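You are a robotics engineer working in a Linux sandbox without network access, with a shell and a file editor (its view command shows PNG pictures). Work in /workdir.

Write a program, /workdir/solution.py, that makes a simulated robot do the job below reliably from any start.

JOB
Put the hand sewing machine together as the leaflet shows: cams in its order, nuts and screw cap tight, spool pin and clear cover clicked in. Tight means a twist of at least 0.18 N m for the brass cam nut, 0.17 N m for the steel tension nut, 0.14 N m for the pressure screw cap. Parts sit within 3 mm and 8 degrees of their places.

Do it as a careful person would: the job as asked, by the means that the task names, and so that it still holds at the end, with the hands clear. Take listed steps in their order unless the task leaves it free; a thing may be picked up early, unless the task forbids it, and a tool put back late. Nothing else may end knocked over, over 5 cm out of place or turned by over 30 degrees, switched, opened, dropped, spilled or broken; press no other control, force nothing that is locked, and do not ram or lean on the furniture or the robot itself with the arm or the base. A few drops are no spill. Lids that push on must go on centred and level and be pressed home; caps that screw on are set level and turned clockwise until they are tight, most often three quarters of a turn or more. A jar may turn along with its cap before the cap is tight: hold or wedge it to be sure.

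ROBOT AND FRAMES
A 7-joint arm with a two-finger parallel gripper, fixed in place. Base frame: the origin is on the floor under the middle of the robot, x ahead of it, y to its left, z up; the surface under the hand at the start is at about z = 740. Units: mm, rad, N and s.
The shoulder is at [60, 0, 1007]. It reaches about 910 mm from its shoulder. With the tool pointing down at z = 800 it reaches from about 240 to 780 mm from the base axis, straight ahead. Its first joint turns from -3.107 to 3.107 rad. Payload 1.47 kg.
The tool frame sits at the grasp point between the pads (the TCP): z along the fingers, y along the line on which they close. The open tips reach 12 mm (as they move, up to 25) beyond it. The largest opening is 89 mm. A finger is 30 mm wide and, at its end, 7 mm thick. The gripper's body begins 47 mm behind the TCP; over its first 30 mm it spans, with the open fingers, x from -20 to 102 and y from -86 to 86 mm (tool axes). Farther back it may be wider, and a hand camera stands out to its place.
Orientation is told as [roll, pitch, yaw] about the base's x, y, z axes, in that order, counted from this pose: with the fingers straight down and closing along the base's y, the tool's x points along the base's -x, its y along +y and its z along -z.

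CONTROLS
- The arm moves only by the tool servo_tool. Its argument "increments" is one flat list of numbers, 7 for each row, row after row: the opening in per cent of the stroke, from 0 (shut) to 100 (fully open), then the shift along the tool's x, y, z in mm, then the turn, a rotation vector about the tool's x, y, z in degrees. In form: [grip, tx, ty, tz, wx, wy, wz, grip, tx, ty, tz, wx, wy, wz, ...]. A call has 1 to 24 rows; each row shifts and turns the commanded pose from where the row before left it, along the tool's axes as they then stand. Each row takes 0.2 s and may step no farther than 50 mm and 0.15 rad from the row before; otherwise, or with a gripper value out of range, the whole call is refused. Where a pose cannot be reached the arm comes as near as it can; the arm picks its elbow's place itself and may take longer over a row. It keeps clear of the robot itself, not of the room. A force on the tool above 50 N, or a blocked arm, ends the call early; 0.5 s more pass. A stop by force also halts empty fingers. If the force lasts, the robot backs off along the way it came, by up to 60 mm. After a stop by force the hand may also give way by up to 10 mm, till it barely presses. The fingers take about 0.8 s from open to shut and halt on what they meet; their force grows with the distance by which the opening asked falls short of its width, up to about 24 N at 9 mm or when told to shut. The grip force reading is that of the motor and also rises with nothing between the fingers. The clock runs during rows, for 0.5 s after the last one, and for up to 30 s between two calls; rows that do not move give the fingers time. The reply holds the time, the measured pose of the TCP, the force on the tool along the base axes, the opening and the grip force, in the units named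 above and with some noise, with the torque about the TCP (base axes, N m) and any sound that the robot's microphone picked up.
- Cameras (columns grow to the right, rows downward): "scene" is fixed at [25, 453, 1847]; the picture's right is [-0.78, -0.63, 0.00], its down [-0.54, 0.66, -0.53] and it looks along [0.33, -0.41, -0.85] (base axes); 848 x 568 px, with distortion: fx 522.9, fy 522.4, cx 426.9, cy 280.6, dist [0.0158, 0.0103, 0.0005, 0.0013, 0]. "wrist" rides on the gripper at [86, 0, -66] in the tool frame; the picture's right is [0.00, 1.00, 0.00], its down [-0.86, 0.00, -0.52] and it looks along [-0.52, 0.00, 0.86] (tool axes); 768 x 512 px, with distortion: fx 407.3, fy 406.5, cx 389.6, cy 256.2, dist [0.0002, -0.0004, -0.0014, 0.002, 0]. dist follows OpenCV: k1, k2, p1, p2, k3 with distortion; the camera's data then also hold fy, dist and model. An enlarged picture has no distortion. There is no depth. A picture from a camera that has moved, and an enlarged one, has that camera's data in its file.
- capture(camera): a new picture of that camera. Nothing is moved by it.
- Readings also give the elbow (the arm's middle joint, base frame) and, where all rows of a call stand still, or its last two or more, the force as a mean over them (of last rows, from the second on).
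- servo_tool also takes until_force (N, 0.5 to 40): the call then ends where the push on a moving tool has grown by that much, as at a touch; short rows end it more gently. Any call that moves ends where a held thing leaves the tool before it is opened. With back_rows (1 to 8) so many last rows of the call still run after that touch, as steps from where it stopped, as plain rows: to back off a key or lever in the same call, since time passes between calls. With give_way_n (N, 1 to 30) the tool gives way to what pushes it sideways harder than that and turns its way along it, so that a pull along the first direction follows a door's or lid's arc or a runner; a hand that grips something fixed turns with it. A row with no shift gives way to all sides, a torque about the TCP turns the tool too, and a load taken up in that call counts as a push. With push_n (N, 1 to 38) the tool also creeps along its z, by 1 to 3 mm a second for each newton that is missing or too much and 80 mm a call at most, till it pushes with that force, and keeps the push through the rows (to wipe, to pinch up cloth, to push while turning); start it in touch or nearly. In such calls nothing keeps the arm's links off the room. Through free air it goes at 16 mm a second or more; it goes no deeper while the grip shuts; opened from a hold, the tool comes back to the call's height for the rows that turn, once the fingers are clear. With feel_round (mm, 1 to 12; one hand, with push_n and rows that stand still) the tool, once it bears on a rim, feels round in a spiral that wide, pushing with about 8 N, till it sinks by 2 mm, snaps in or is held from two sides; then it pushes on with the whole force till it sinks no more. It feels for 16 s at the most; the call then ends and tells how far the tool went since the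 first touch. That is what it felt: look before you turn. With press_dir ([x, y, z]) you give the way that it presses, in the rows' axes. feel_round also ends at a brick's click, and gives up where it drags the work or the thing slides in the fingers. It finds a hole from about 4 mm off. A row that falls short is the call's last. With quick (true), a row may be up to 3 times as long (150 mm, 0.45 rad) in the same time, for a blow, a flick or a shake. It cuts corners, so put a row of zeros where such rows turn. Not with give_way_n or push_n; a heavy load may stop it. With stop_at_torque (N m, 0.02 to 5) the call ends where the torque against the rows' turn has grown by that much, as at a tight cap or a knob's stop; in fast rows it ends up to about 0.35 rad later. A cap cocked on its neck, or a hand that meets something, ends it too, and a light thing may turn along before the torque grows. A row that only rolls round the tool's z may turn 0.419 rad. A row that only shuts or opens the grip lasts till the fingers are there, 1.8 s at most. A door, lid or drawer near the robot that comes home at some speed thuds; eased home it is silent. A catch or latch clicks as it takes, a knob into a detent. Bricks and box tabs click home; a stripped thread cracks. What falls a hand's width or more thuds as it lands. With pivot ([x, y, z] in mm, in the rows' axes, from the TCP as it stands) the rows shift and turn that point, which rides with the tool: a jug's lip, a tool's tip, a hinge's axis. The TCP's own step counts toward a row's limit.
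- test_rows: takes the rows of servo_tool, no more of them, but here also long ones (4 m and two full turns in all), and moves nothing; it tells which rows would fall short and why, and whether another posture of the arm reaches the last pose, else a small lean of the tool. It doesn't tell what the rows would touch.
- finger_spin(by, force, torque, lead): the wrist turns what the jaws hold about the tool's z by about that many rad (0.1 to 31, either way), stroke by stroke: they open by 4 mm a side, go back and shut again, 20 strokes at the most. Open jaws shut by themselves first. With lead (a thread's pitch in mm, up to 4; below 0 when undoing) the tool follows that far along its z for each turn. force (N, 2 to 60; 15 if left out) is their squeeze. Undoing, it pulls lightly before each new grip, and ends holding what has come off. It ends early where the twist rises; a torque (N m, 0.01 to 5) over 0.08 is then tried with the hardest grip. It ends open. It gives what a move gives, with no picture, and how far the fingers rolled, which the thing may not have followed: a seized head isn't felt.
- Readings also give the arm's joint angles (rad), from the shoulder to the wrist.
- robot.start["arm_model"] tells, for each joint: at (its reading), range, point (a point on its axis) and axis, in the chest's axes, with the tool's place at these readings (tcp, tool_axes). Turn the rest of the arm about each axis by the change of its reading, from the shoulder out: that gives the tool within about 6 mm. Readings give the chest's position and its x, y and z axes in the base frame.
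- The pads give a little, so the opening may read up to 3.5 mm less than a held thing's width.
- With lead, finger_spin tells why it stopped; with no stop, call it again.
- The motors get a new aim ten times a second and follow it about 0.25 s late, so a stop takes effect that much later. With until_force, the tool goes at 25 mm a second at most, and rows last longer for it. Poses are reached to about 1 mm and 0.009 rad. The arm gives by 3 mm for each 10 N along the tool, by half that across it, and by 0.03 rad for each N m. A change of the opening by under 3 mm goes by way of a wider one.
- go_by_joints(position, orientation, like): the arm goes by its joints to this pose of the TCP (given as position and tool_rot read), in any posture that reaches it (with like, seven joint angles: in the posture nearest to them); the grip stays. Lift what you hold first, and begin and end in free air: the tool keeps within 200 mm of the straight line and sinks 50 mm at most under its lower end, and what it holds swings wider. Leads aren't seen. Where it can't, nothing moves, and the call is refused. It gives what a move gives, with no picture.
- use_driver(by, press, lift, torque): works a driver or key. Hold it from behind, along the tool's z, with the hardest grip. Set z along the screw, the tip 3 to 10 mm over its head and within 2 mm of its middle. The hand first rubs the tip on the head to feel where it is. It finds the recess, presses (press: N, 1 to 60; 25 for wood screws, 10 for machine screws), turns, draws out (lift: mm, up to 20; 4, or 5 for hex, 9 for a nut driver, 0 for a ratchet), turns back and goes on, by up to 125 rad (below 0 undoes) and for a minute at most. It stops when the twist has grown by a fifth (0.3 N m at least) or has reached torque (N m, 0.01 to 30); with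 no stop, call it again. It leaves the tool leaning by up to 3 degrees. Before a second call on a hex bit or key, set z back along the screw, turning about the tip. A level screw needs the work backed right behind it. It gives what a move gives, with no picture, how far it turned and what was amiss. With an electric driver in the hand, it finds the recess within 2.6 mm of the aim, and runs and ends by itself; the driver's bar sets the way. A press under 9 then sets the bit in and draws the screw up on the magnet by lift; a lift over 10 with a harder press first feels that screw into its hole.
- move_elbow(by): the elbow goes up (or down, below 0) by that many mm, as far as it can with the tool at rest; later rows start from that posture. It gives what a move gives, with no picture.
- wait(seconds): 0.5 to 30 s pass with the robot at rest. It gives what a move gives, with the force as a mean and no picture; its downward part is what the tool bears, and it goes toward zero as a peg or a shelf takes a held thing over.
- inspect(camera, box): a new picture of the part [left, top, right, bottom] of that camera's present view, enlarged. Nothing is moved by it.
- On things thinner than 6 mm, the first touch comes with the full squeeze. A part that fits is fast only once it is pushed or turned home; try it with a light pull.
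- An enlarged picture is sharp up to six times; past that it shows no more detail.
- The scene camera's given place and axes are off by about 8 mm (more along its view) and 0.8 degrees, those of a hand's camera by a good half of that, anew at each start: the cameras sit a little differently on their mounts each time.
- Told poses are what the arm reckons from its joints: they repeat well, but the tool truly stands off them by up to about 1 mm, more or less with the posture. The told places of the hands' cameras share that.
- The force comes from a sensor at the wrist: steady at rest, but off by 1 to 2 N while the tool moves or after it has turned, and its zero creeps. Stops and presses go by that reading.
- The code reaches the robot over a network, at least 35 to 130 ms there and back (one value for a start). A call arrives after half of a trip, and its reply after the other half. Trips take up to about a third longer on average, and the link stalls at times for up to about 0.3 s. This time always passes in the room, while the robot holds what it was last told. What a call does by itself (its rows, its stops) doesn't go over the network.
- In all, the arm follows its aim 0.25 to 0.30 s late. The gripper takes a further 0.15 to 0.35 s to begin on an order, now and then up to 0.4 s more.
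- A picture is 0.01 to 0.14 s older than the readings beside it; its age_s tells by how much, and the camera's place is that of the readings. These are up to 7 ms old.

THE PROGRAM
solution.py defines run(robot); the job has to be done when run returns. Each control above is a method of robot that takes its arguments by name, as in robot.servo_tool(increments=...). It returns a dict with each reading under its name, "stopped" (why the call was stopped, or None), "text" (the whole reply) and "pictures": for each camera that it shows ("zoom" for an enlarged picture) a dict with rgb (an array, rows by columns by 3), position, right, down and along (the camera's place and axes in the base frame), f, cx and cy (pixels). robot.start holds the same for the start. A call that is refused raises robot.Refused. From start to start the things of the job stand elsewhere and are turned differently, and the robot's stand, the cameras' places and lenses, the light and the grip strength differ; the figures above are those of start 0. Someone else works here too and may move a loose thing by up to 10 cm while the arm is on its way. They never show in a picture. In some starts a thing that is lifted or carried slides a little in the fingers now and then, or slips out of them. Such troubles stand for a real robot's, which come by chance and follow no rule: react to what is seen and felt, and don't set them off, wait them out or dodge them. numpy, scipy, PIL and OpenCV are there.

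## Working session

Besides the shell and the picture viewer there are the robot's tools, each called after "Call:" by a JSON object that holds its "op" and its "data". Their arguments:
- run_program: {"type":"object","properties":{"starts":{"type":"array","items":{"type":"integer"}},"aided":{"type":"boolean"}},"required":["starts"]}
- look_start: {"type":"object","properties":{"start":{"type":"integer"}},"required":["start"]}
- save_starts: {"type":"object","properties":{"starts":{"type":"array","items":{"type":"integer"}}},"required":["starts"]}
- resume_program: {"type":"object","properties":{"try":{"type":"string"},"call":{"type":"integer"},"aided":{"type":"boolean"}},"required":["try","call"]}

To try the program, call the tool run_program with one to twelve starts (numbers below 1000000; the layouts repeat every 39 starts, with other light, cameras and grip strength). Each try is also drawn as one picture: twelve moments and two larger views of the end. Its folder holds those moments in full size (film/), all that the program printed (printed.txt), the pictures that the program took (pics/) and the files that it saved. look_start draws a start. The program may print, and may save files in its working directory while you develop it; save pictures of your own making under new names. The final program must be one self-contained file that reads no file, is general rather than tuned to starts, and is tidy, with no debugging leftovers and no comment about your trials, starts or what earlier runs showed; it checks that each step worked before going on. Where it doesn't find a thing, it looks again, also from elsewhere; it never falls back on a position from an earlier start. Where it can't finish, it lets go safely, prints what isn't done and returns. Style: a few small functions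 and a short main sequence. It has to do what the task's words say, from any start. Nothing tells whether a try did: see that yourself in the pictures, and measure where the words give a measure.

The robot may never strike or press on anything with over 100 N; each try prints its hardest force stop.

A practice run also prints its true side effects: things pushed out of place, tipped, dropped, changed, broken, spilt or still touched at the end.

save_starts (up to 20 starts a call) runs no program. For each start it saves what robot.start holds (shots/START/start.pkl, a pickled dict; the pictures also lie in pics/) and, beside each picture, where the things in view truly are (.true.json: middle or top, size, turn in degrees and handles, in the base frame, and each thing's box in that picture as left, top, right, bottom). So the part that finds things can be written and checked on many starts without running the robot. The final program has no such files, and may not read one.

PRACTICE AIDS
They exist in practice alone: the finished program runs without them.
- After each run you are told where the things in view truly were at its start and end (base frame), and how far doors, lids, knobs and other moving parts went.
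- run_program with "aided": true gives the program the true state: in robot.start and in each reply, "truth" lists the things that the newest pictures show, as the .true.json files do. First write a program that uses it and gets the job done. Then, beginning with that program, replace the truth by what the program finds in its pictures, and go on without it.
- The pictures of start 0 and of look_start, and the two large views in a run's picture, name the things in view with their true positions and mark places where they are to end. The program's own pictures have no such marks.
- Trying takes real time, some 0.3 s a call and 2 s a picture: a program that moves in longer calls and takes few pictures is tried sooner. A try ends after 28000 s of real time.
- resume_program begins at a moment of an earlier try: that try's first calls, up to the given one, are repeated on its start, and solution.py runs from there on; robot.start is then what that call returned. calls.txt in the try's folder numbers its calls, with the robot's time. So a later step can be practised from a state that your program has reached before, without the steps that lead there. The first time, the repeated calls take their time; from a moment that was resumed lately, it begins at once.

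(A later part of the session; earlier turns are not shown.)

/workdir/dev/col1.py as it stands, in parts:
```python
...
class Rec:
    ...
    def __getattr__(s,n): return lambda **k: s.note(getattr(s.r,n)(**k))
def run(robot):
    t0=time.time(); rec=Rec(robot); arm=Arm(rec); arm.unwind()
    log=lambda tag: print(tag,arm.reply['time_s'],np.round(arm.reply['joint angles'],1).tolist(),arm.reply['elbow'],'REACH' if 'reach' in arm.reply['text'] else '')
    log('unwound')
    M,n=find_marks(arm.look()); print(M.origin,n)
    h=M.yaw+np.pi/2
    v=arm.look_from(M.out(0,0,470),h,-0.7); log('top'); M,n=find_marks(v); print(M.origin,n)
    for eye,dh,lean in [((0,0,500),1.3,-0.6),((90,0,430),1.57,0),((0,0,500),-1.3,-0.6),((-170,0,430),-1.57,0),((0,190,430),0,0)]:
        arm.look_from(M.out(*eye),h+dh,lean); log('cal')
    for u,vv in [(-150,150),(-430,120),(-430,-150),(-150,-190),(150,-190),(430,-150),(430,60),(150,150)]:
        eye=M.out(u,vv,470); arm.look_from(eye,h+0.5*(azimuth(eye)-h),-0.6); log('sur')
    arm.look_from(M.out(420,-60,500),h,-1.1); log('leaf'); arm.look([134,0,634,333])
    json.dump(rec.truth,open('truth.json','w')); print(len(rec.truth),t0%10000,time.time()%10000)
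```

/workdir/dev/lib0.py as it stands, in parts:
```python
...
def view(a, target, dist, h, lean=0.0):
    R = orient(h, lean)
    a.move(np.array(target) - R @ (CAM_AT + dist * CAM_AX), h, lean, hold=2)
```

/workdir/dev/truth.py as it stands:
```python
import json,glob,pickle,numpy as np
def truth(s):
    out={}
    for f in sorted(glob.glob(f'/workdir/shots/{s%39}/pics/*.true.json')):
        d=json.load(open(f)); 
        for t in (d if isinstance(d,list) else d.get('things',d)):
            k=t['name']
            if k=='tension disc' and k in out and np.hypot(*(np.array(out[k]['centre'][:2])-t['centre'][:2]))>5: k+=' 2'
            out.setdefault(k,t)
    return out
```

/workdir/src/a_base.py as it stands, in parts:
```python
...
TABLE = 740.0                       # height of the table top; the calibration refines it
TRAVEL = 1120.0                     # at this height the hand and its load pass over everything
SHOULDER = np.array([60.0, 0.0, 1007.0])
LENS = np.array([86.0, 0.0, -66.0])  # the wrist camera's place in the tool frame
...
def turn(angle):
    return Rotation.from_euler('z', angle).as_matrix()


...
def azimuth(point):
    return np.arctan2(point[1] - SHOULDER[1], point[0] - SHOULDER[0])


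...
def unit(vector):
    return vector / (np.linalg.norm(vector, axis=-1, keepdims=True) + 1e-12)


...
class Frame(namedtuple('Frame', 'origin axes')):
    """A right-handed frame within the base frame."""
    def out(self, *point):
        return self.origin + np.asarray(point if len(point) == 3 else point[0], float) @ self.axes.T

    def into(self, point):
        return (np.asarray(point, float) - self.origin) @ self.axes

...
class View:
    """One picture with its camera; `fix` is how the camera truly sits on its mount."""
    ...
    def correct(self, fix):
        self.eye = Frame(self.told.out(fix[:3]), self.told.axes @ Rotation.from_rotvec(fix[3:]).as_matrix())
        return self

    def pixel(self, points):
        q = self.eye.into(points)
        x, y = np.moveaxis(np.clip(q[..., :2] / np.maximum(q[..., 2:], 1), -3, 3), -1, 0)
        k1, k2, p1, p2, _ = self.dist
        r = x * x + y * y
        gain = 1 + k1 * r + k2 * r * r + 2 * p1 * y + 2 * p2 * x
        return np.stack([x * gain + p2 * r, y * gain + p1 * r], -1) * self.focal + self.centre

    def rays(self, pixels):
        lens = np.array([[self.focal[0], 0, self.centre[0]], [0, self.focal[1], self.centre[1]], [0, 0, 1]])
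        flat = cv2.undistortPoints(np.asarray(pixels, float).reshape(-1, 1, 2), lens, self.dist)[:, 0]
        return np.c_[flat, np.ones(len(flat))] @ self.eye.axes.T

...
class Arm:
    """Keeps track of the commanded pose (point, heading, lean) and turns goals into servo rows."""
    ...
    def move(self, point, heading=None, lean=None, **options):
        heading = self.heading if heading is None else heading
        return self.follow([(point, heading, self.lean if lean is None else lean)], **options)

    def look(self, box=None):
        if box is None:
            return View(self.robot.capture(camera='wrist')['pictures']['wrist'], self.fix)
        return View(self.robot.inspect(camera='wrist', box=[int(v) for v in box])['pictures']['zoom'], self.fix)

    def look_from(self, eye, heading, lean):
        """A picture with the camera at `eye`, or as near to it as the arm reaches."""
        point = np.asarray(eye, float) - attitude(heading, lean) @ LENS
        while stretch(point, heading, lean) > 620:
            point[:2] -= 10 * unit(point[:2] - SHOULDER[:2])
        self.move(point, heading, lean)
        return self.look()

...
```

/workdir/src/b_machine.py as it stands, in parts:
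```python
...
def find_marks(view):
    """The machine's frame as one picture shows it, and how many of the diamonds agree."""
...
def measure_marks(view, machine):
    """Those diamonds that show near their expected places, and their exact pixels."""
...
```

View /workdir/v/b.jpg

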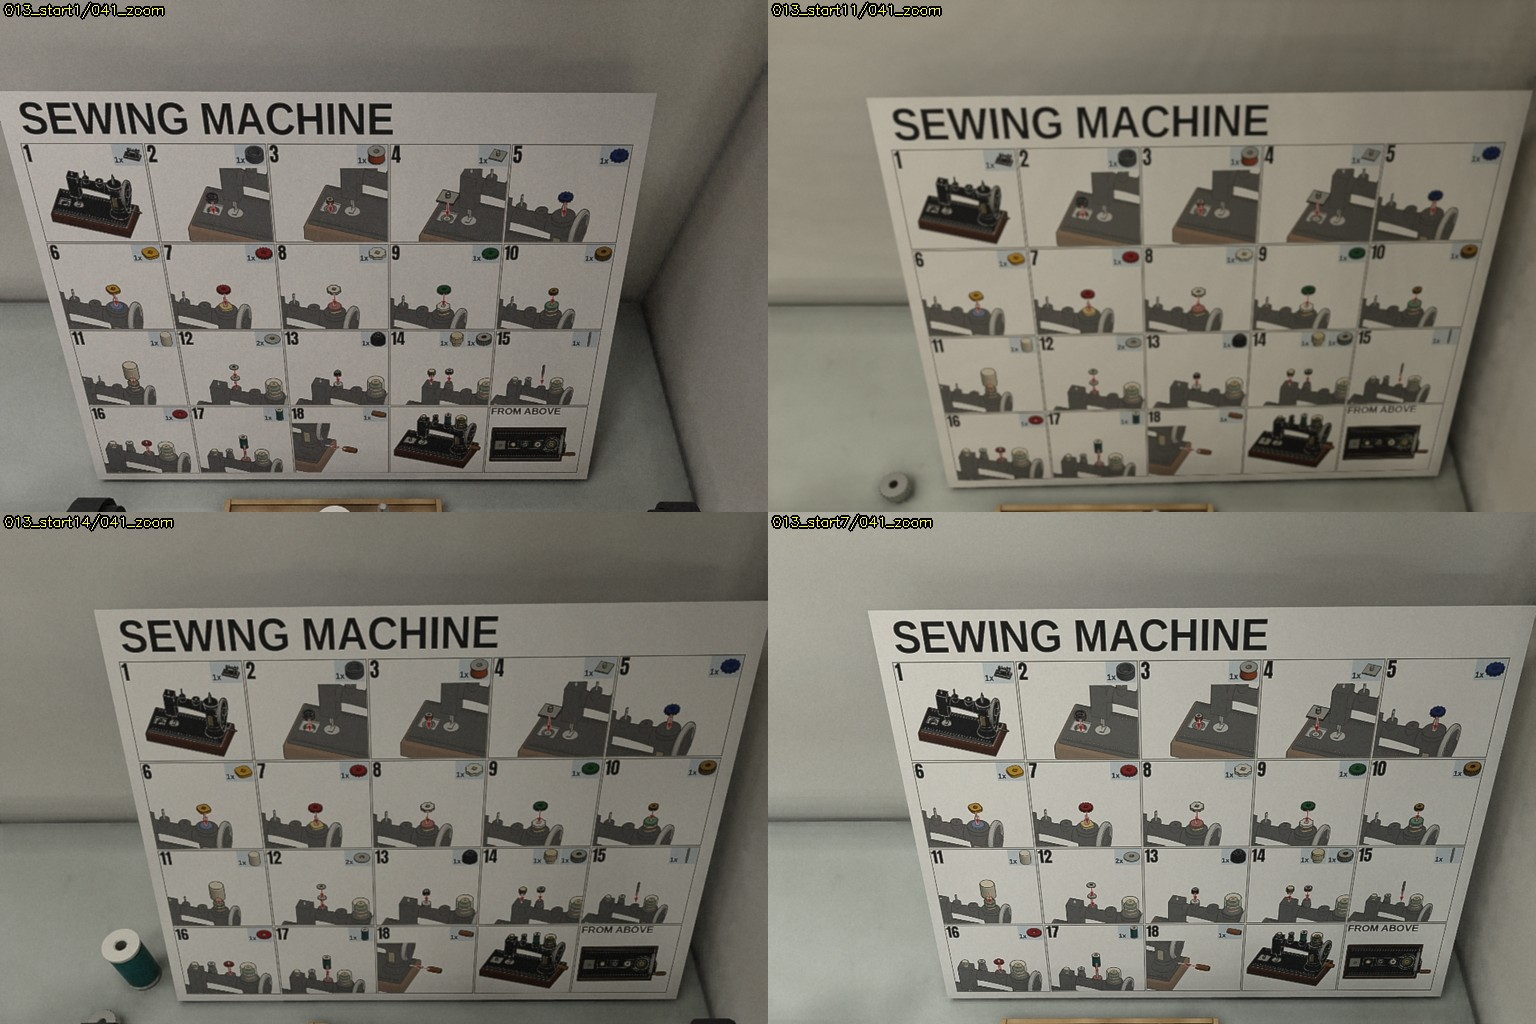

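```bash
cd /workdir; cat > dev/dv.py <<'E'
import sys,pickle,time,glob,json,os
sys.path.insert(0,'/workdir/dev')
import numpy as np, cv2
np.set_printoptions(suppress=True,precision=2,linewidth=170)
def load(f):
    d=json.load(open(f[:-4]+'.json')); d['rgb']=cv2.imread(f)[:,:,::-1].copy(); return d
def sheet(ims,cols,out):
    h=max(i.shape[0] for i in ims); w=max(i.shape[1] for i in ims); rows=(len(ims)+cols-1)//cols
    M=np.zeros((rows*h,cols*w,3),np.uint8)
    for k,i in enumerate(ims): M[k//cols*h:k//cols*h+i.shape[0],k%cols*w:k%cols*w+i.shape[1]]=i
    cv2.imwrite(out,M[:,:,::-1],[1,88])
def u8(x): return np.ascontiguousarray(np.clip(np.nan_to_num(x),0,255).astype(np.uint8))
def label(im,t,at=(2,12),col=(255,255,0),s=0.4):
    cv2.putText(im,t,at,0,s,(0,0,0),3,cv2.LINE_AA); cv2.putText(im,t,at,0,s,col,1,cv2.LINE_AA); return im
def dots(im,q,col=(0,255,0),r=10):
    for p in np.reshape(q,(-1,2)): cv2.circle(im,(int(p[0]*16),int(p[1]*16)),r,col,-1,cv2.LINE_AA,4)
    return im
def source(*names): return ''.join(open(f).read() for f in sorted(glob.glob('/workdir/src/*.py')) if not names or os.path.basename(f)[0] in names)
E
cat >> src/b_machine.py <<'E'


def calibrate(views, machine):
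    """How the camera sits on its mount, and the machine's exact frame, from the diamonds in several views."""
    def unpack(x):
        return x[:6], Frame(x[6:9], turn(x[9]))

    def misses(x):
        fix, frame = unpack(x)
        errors = [(view.correct(fix).pixel(frame.out(marks)) - pixels).ravel() for view, marks, pixels in seen]
        return np.concatenate(errors + [x[:3] / 4, x[3:6] / 0.01, [(x[8] - TABLE) * 2]])

    x = np.r_[np.zeros(6), machine.origin, machine.yaw]
    seen = [(view, *measure_marks(view, find_marks(view)[0])) for view in views]
    for scale in (2.0, 0.3):
        x = least_squares(misses, x, loss='cauchy', f_scale=scale, x_scale=[1] * 3 + [0.003] * 3 + [1] * 3 + [0.005]).x
        fix, machine = unpack(x)
        seen = [(view, *measure_marks(view.correct(fix), machine)) for view in views]
    return fix, machine, [len(marks) for _, marks, _ in seen], np.median(np.abs(misses(x)))
E
cat > dev/t4.py <<'E'
from dv import *
exec(source('a','b'))
ims=[]
for d in sorted(glob.glob('runs/013_start*')):
    fs=sorted(glob.glob(d+'/pics/*_wrist.png'))[1:]
    for use in ([1,2,4],[0,1,2,4,6],[0,1,2,4,6,7,10,11]):
        V=[View(load(fs[k]),np.zeros(6)) for k in use]
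        fix,M,n,e=calibrate(V,find_marks(V[1 if use[0]==0 else 0])[0]); print(d[-7:],fix[:3],fix[3:]*1000,M.origin,round(np.degrees(M.yaw),2),n,round(e,2))
    v=View(load(fs[5]),fix)
    A=np.array([[0,1,0],[-0.86,0,-0.52],[-0.52,0,0.86]]).T; 
    a=np.arctan2(0.52,0.855); A=np.array([[0,1,0],[-np.cos(a),0,-np.sin(a)],[-np.sin(a),0,np.cos(a)]]).T
    T=Frame(v.told.origin-v.told.axes@A.T@LENS,v.told.axes@A.T)
    for sgn in (-1,1):
        P=T.out(np.array([[15,44.4*sgn,12],[15,51.4*sgn,12],[-15,44.4*sgn,12],[15,44.4*sgn,-8]])); q=v.pixel(P); c=q[0].round().astype(int)+[0,30]
        im=cv2.resize(v.rgb[c[1]-50:c[1]+70,c[0]-50:c[0]+50],None,fx=4,fy=4,interpolation=cv2.INTER_CUBIC); im=u8(np.sqrt(im/255.)*255)
        ims.append(dots(im,(q-c+50.5)*4-.5,r=30))
sheet(ims,4,'v/a.jpg')
E
python3 dev/t4.py; cat runs/013_start1/pics/006_wrist.json
```

```text
_start1 [ 1.92  3.83 -2.62] [-2.33 -2.62 -2.73] [426.35 401.51 740.02] -45.27 [47, 48, 48] 0.04
_start1 [ 1.64  4.22 -2.53] [-1.47 -2.37 -7.25] [426.39 401.44 739.85] -45.01 [24, 47, 48, 48, 24] 0.07
_start1 [ 1.87  3.64 -2.43] [-2.74 -2.9  -6.99] [426.42 401.46 739.9 ] -45.02 [24, 47, 48, 48, 24, 23, 30, 24] 0.06
start11 [ 2.8  -0.79 -2.16] [-4.26  8.34 -4.7 ] [436.41 134.09 740.01] -89.74 [47, 48, 48] 0.04
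start11 [ 2.84 -1.27 -1.77] [-5.44  8.36 -3.54] [436.43 134.13 739.77] -89.8 [48, 47, 48, 48, 26] 0.06
start11 [ 3.11 -2.04 -1.68] [-7.21  7.93 -0.93] [436.45 134.16 739.74] -89.94 [48, 47, 48, 48, 26, 22, 30, 24] 0.1
start14 [-0.36  3.04  9.8 ] [-4.53 -8.61  9.16] [533.99 -16.92 731.77] -90.14 [48, 48, 48] 0.09
start14 [-1.31  1.86  2.65] [-5.81 -6.42  8.93] [533.8  -16.94 739.1 ] -90.14 [28, 48, 48, 48, 26] 0.17
start14 [-0.86  3.96  2.53] [-0.58 -7.16  7.61] [533.73 -17.21 738.84] -90.08 [28, 48, 48, 48, 26, 23, 30, 24] 0.19
_start7 [0.57 0.5  1.26] [-2.62 -0.74 -3.26] [434.14 -65.67 737.52] -89.42 [48, 48, 48] 0.04
_start7 [ 0.15 -1.15 -0.75] [-5.92  0.67  2.39] [434.11 -65.58 739.62] -89.75 [48, 48, 48, 48, 26] 0.09
_start7 [ 0.05 -0.03 -1.04] [-3.48  1.03  6.11] [434.12 -65.59 739.84] -89.99 [48, 48, 48, 48, 26, 25, 30, 24] 0.12
{"position": [435.0, 400.5, 1210.4], "right": [0.6914, -0.7225, 0.0002], "down": [-0.714, -0.6832, -0.1529], "along": [0.1106, 0.1057, -0.9883], "f": 407.3, "cx": 389.6, "cy": 256.2, "fy": 406.5, "dist": [0.0002, -0.0004, -0.0014, 0.002, 0], "model": "radial", "age_s": 0.03}
```

View /workdir/v/a.jpg

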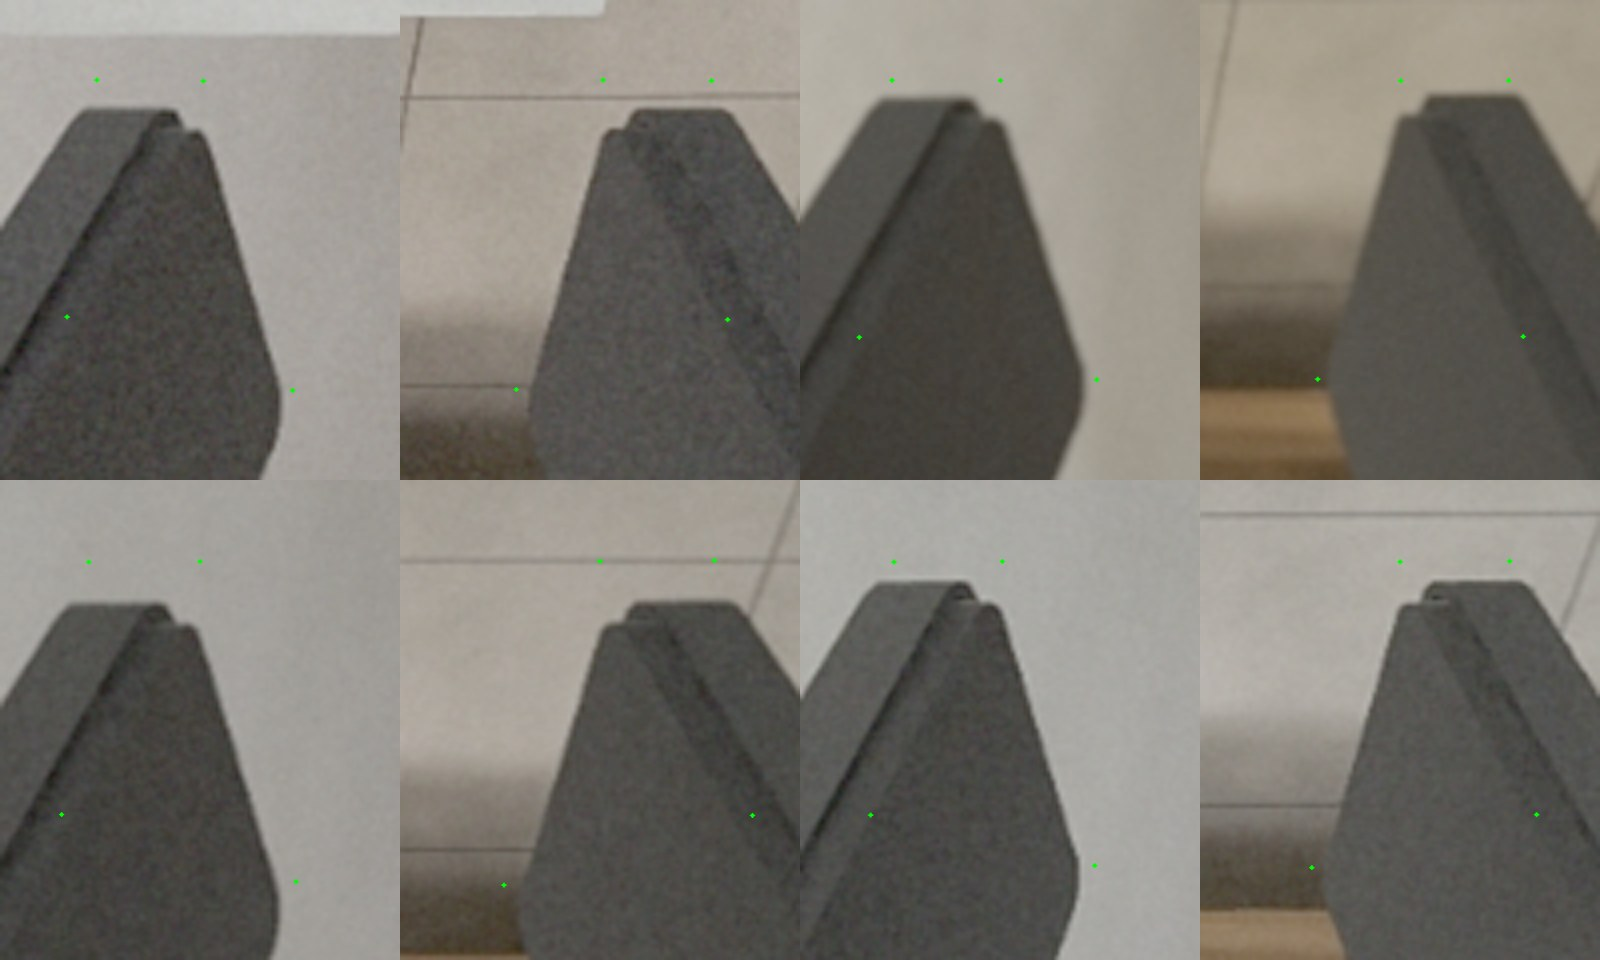

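```bash
cd /workdir; cat > dev/t5.py <<'E'
from dv import *
from truth import truth
exec(source('a','b'))
for s in (0,5,9,22):
    st=pickle.load(open(f'shots/{s}/start.pkl','rb')); v=View(st['pictures']['wrist'],np.zeros(6))
    T=Frame(np.array(st['position']),Rotation.from_euler('xyz',st['tool_rot']).as_matrix()@np.diag([-1.,1,-1]))
    print(T.into(v.told.origin),(T.axes.T@v.told.axes)[:,2].round(4).tolist())
def tri(obs):
    A=np.zeros((3,3)); b=np.zeros(3)
    for c,uv in obs:
        d=unit(c.rays(uv))[0]; M=np.eye(3)-np.outer(d,d); A+=M; b+=M@c.eye.origin
    return np.linalg.solve(A,b)
d='runs/013_start11'; fs=sorted(glob.glob(d+'/pics/*_wrist.png'))[1:]
V=[View(load(fs[k]),np.zeros(6)) for k in [0,1,2,4,6,7,10,11]]
fix,M,n,e=calibrate(V,find_marks(V[1])[0])
Z=View(load(d+'/pics/041_zoom.png'),fix); A=View(load(d+'/pics/038_wrist.png'),fix); B=View(load(d+'/pics/011_wrist.png'),fix)
s=0.62
a=tri([(Z,(950-768,487)),(A,((768-476)/s,(1121-951)/s)),(B,((1274-952)/s,111/s))]); b=tri([(Z,(891-768,149)),(A,((809-476)/s,(982-951)/s))]); print(M.into(a),M.into(b))
on=lambda v,uv,z:(lambda r:v.eye.origin+r*(z-v.eye.origin[2])/r[2])(v.rays(uv)[0])
c=on(Z,(1440-768,477),a[2]); print(M.into(c))
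ex=unit(c-a); ey=unit((b-a)-ex*((b-a)@ex)); L=Frame(a,np.c_[ex,ey,np.cross(ex,ey)]); print(M.axes.T@L.axes)
def onp(v,uv): r=v.rays(uv)[0]; n=L.axes[:,2]; return v.eye.origin+r*((a-v.eye.origin)@n)/(r@n)
for nm,uv in dict(TL=(867,97),TR=(1531,90),gTL=(891,149),gTR=(1505,142),gBL=(957,481),gBR=(1428,470),i5=(1490,153),i6=(1016,259),i7=(1130,257),i8=(1243,255),i9=(1357,253)).items():
    p=onp(Z,(uv[0]-768,uv[1])); print(nm,L.into(p),M.into(p))
print('wall',M.into(on(Z,(20,305),740)),M.into(on(Z,(1475-768,505),740)))
# part spread, machine pose from the right tray-free grid
im=np.full((800,1300,3),255,np.uint8); P=[]
for s in range(39):
    st=pickle.load(open(f'shots/{s}/start.pkl','rb')); F,_=find_marks(View(st['pictures']['wrist'],np.zeros(6)))
    yaw=np.round(F.yaw/(np.pi/4))*np.pi/4; o=F.origin@turn(yaw); o[1]=np.round((o[1]-35)/50)*50+35; o[0]=np.round((o[0]-16)/50)*50+16; F=Frame(turn(yaw)@o,turn(yaw))
    for k,t in truth(s).items():
        q=F.into(t['centre']); P.append([*q[:2],*(turn(yaw).T@t['centre'])[:2]]); col=(255,0,0) if k.startswith(('clear','teal')) else (0,0,255) if k.startswith(('tension','red sp','wooden')) else (0,130,0) if k.startswith(('brass','steel','press')) else (0,0,0)
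        cv2.circle(im,(int(q[0]+600),int(400-q[1])),int(t['size'][0]/2),col,1)
cv2.rectangle(im,(420,305),(780,495),(0,0,0),2); P=np.array(P); print(P.min(0),P.max(0))
cv2.imwrite('v/a.png',im[:,:,::-1])
E
python3 dev/t5.py
```

```text
[ 85.3   0.2 -66.4] [-0.5164, -0.0005, 0.8564]
[ 86.    -1.36 -66.69] [-0.5169, 0.0005, 0.856]
[ 87.37   0.14 -66.47] [-0.5182, 0.001, 0.8553]
[ 85.6   -0.37 -66.5 ] [-0.5169, -0.0002, 0.8561]
[241.86 154.58   1.6 ] [241.44 294.73 230.52]
[664.87 161.33   1.6 ]
[[ 1.   -0.01  0.01]
 [ 0.02  0.52 -0.85]
 [ 0.    0.85  0.52]]
TL [ -4.84 302.61  -0.  ] [234.5  312.49 259.69]
TR [423.   303.22  -0.  ] [662.29 319.63 260.21]
gTL [  4.   271.52  -0.  ] [243.6  296.39 233.17]
gTR [413.62 271.84  -0.  ] [653.17 303.09 233.44]
gBL [ 5.95  6.32 -0.  ] [247.76 157.98   7.  ]
gBR [411.09   7.6   -0.  ] [652.84 165.11   8.08]
i5 [405.03 264.98   0.  ] [644.64 299.38 227.6 ]
i6 [ 77.71 197.    -0.  ] [317.92 258.67 169.62]
i7 [159.35 197.3    0.  ] [399.55 260.13 169.87]
i8 [240.8  197.61  -0.  ] [480.99 261.58 170.13]
i9 [323.5 197.9  -0. ] [563.67 263.06 170.39]
wall [ 41.19 357.04   0.26] [689.17 135.92   0.26]
[-535.   -228.12 -588.    214.  ] [528.   276.26 594.   861.26]
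```

View /workdir/v/a.png

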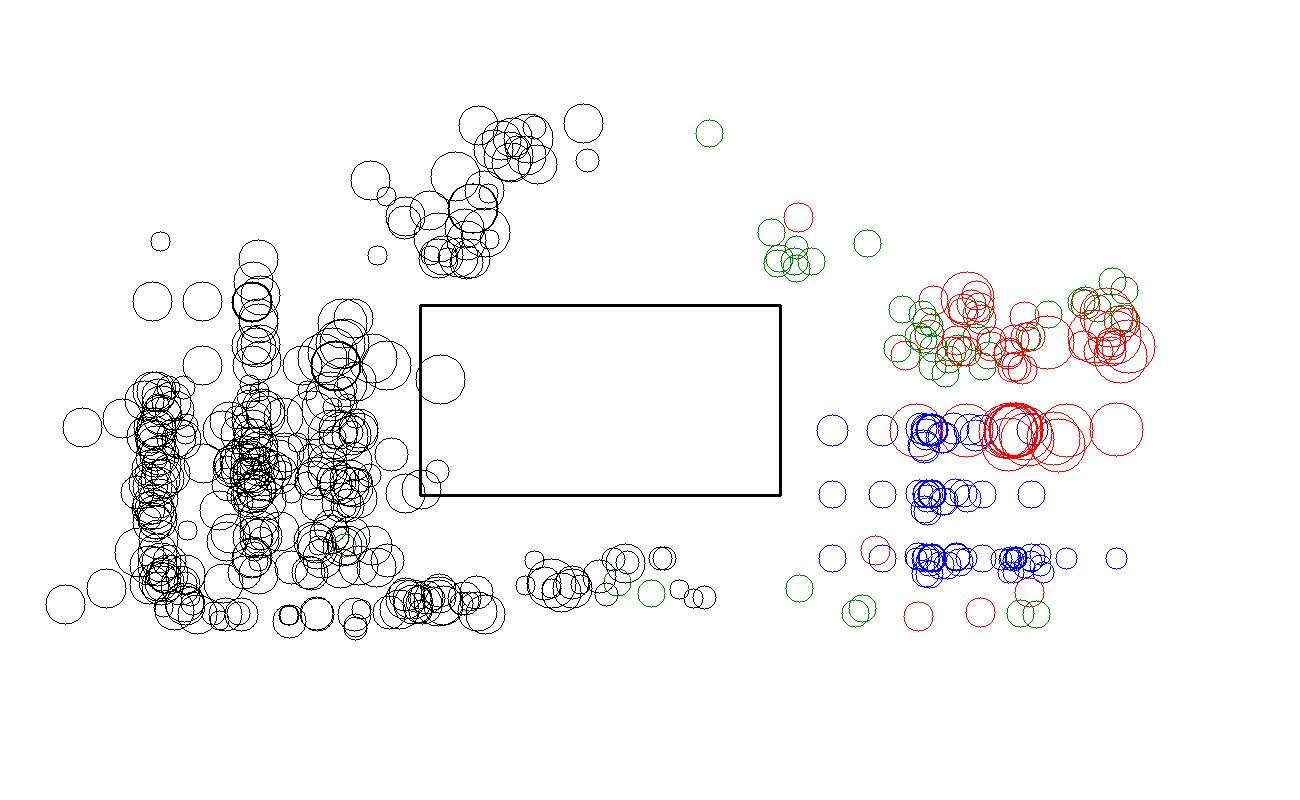

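```bash
cd /workdir; python3 - <<'E'
s=open('dev/col1.py').read()
s=s[:s.index('def run')]+'''def run(robot):
    t0=time.time(); rec=Rec(robot); arm=Arm(rec); meta=[]
    def log(tag):
        meta.append([arm.tool.origin.tolist(),arm.tool.axes.tolist(),arm.reply['joint angles'],arm.reply['elbow'],arm.reply['time_s'],arm.reply['stopped'],(arm.tool.origin-arm.point).round(1).tolist()])
    arm.move([*arm.point[:2],max(arm.point[2],TRAVEL+50)])
    side=float(np.clip(azimuth(arm.point),0,0.7))
    M,n=find_marks(arm.look_from(np.r_[SHOULDER[:2],1340]+turn(side)@[400,0,0],side,-0.6)); log('o')
    h=M.yaw+np.pi/2
    M,n=find_marks(arm.look_from(M.out(0,0,480),h,-0.65)); log('top')
    for u,v,dh,lean in [(-100,0,1.2,-0.55),(-370,-20,None,-0.45),(-150,-100,None,-0.1),(-200,180,None,-0.55),(120,180,None,-0.55),(80,0,-1.2,-0.55),(150,-100,None,-0.1),(420,-40,None,-0.4)]:
        eye=M.out(u,v,490); arm.look_from(eye,azimuth(eye) if dh is None else h+dh,lean); log('sur')
    V=arm.look_from(M.out(452,20,520),h,-0.9); log('leaf'); arm.look([139,10,639,343])
    json.dump(dict(truth=rec.truth,meta=meta),open('truth.json','w')); print(len(rec.truth),n,int(t0%10000),int(time.time()%10000))
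'''
open('dev/col1.py','w').write(s)
E
cat src/a_base.py src/b_machine.py dev/col1.py > solution.py
```

```text
(no output)
```

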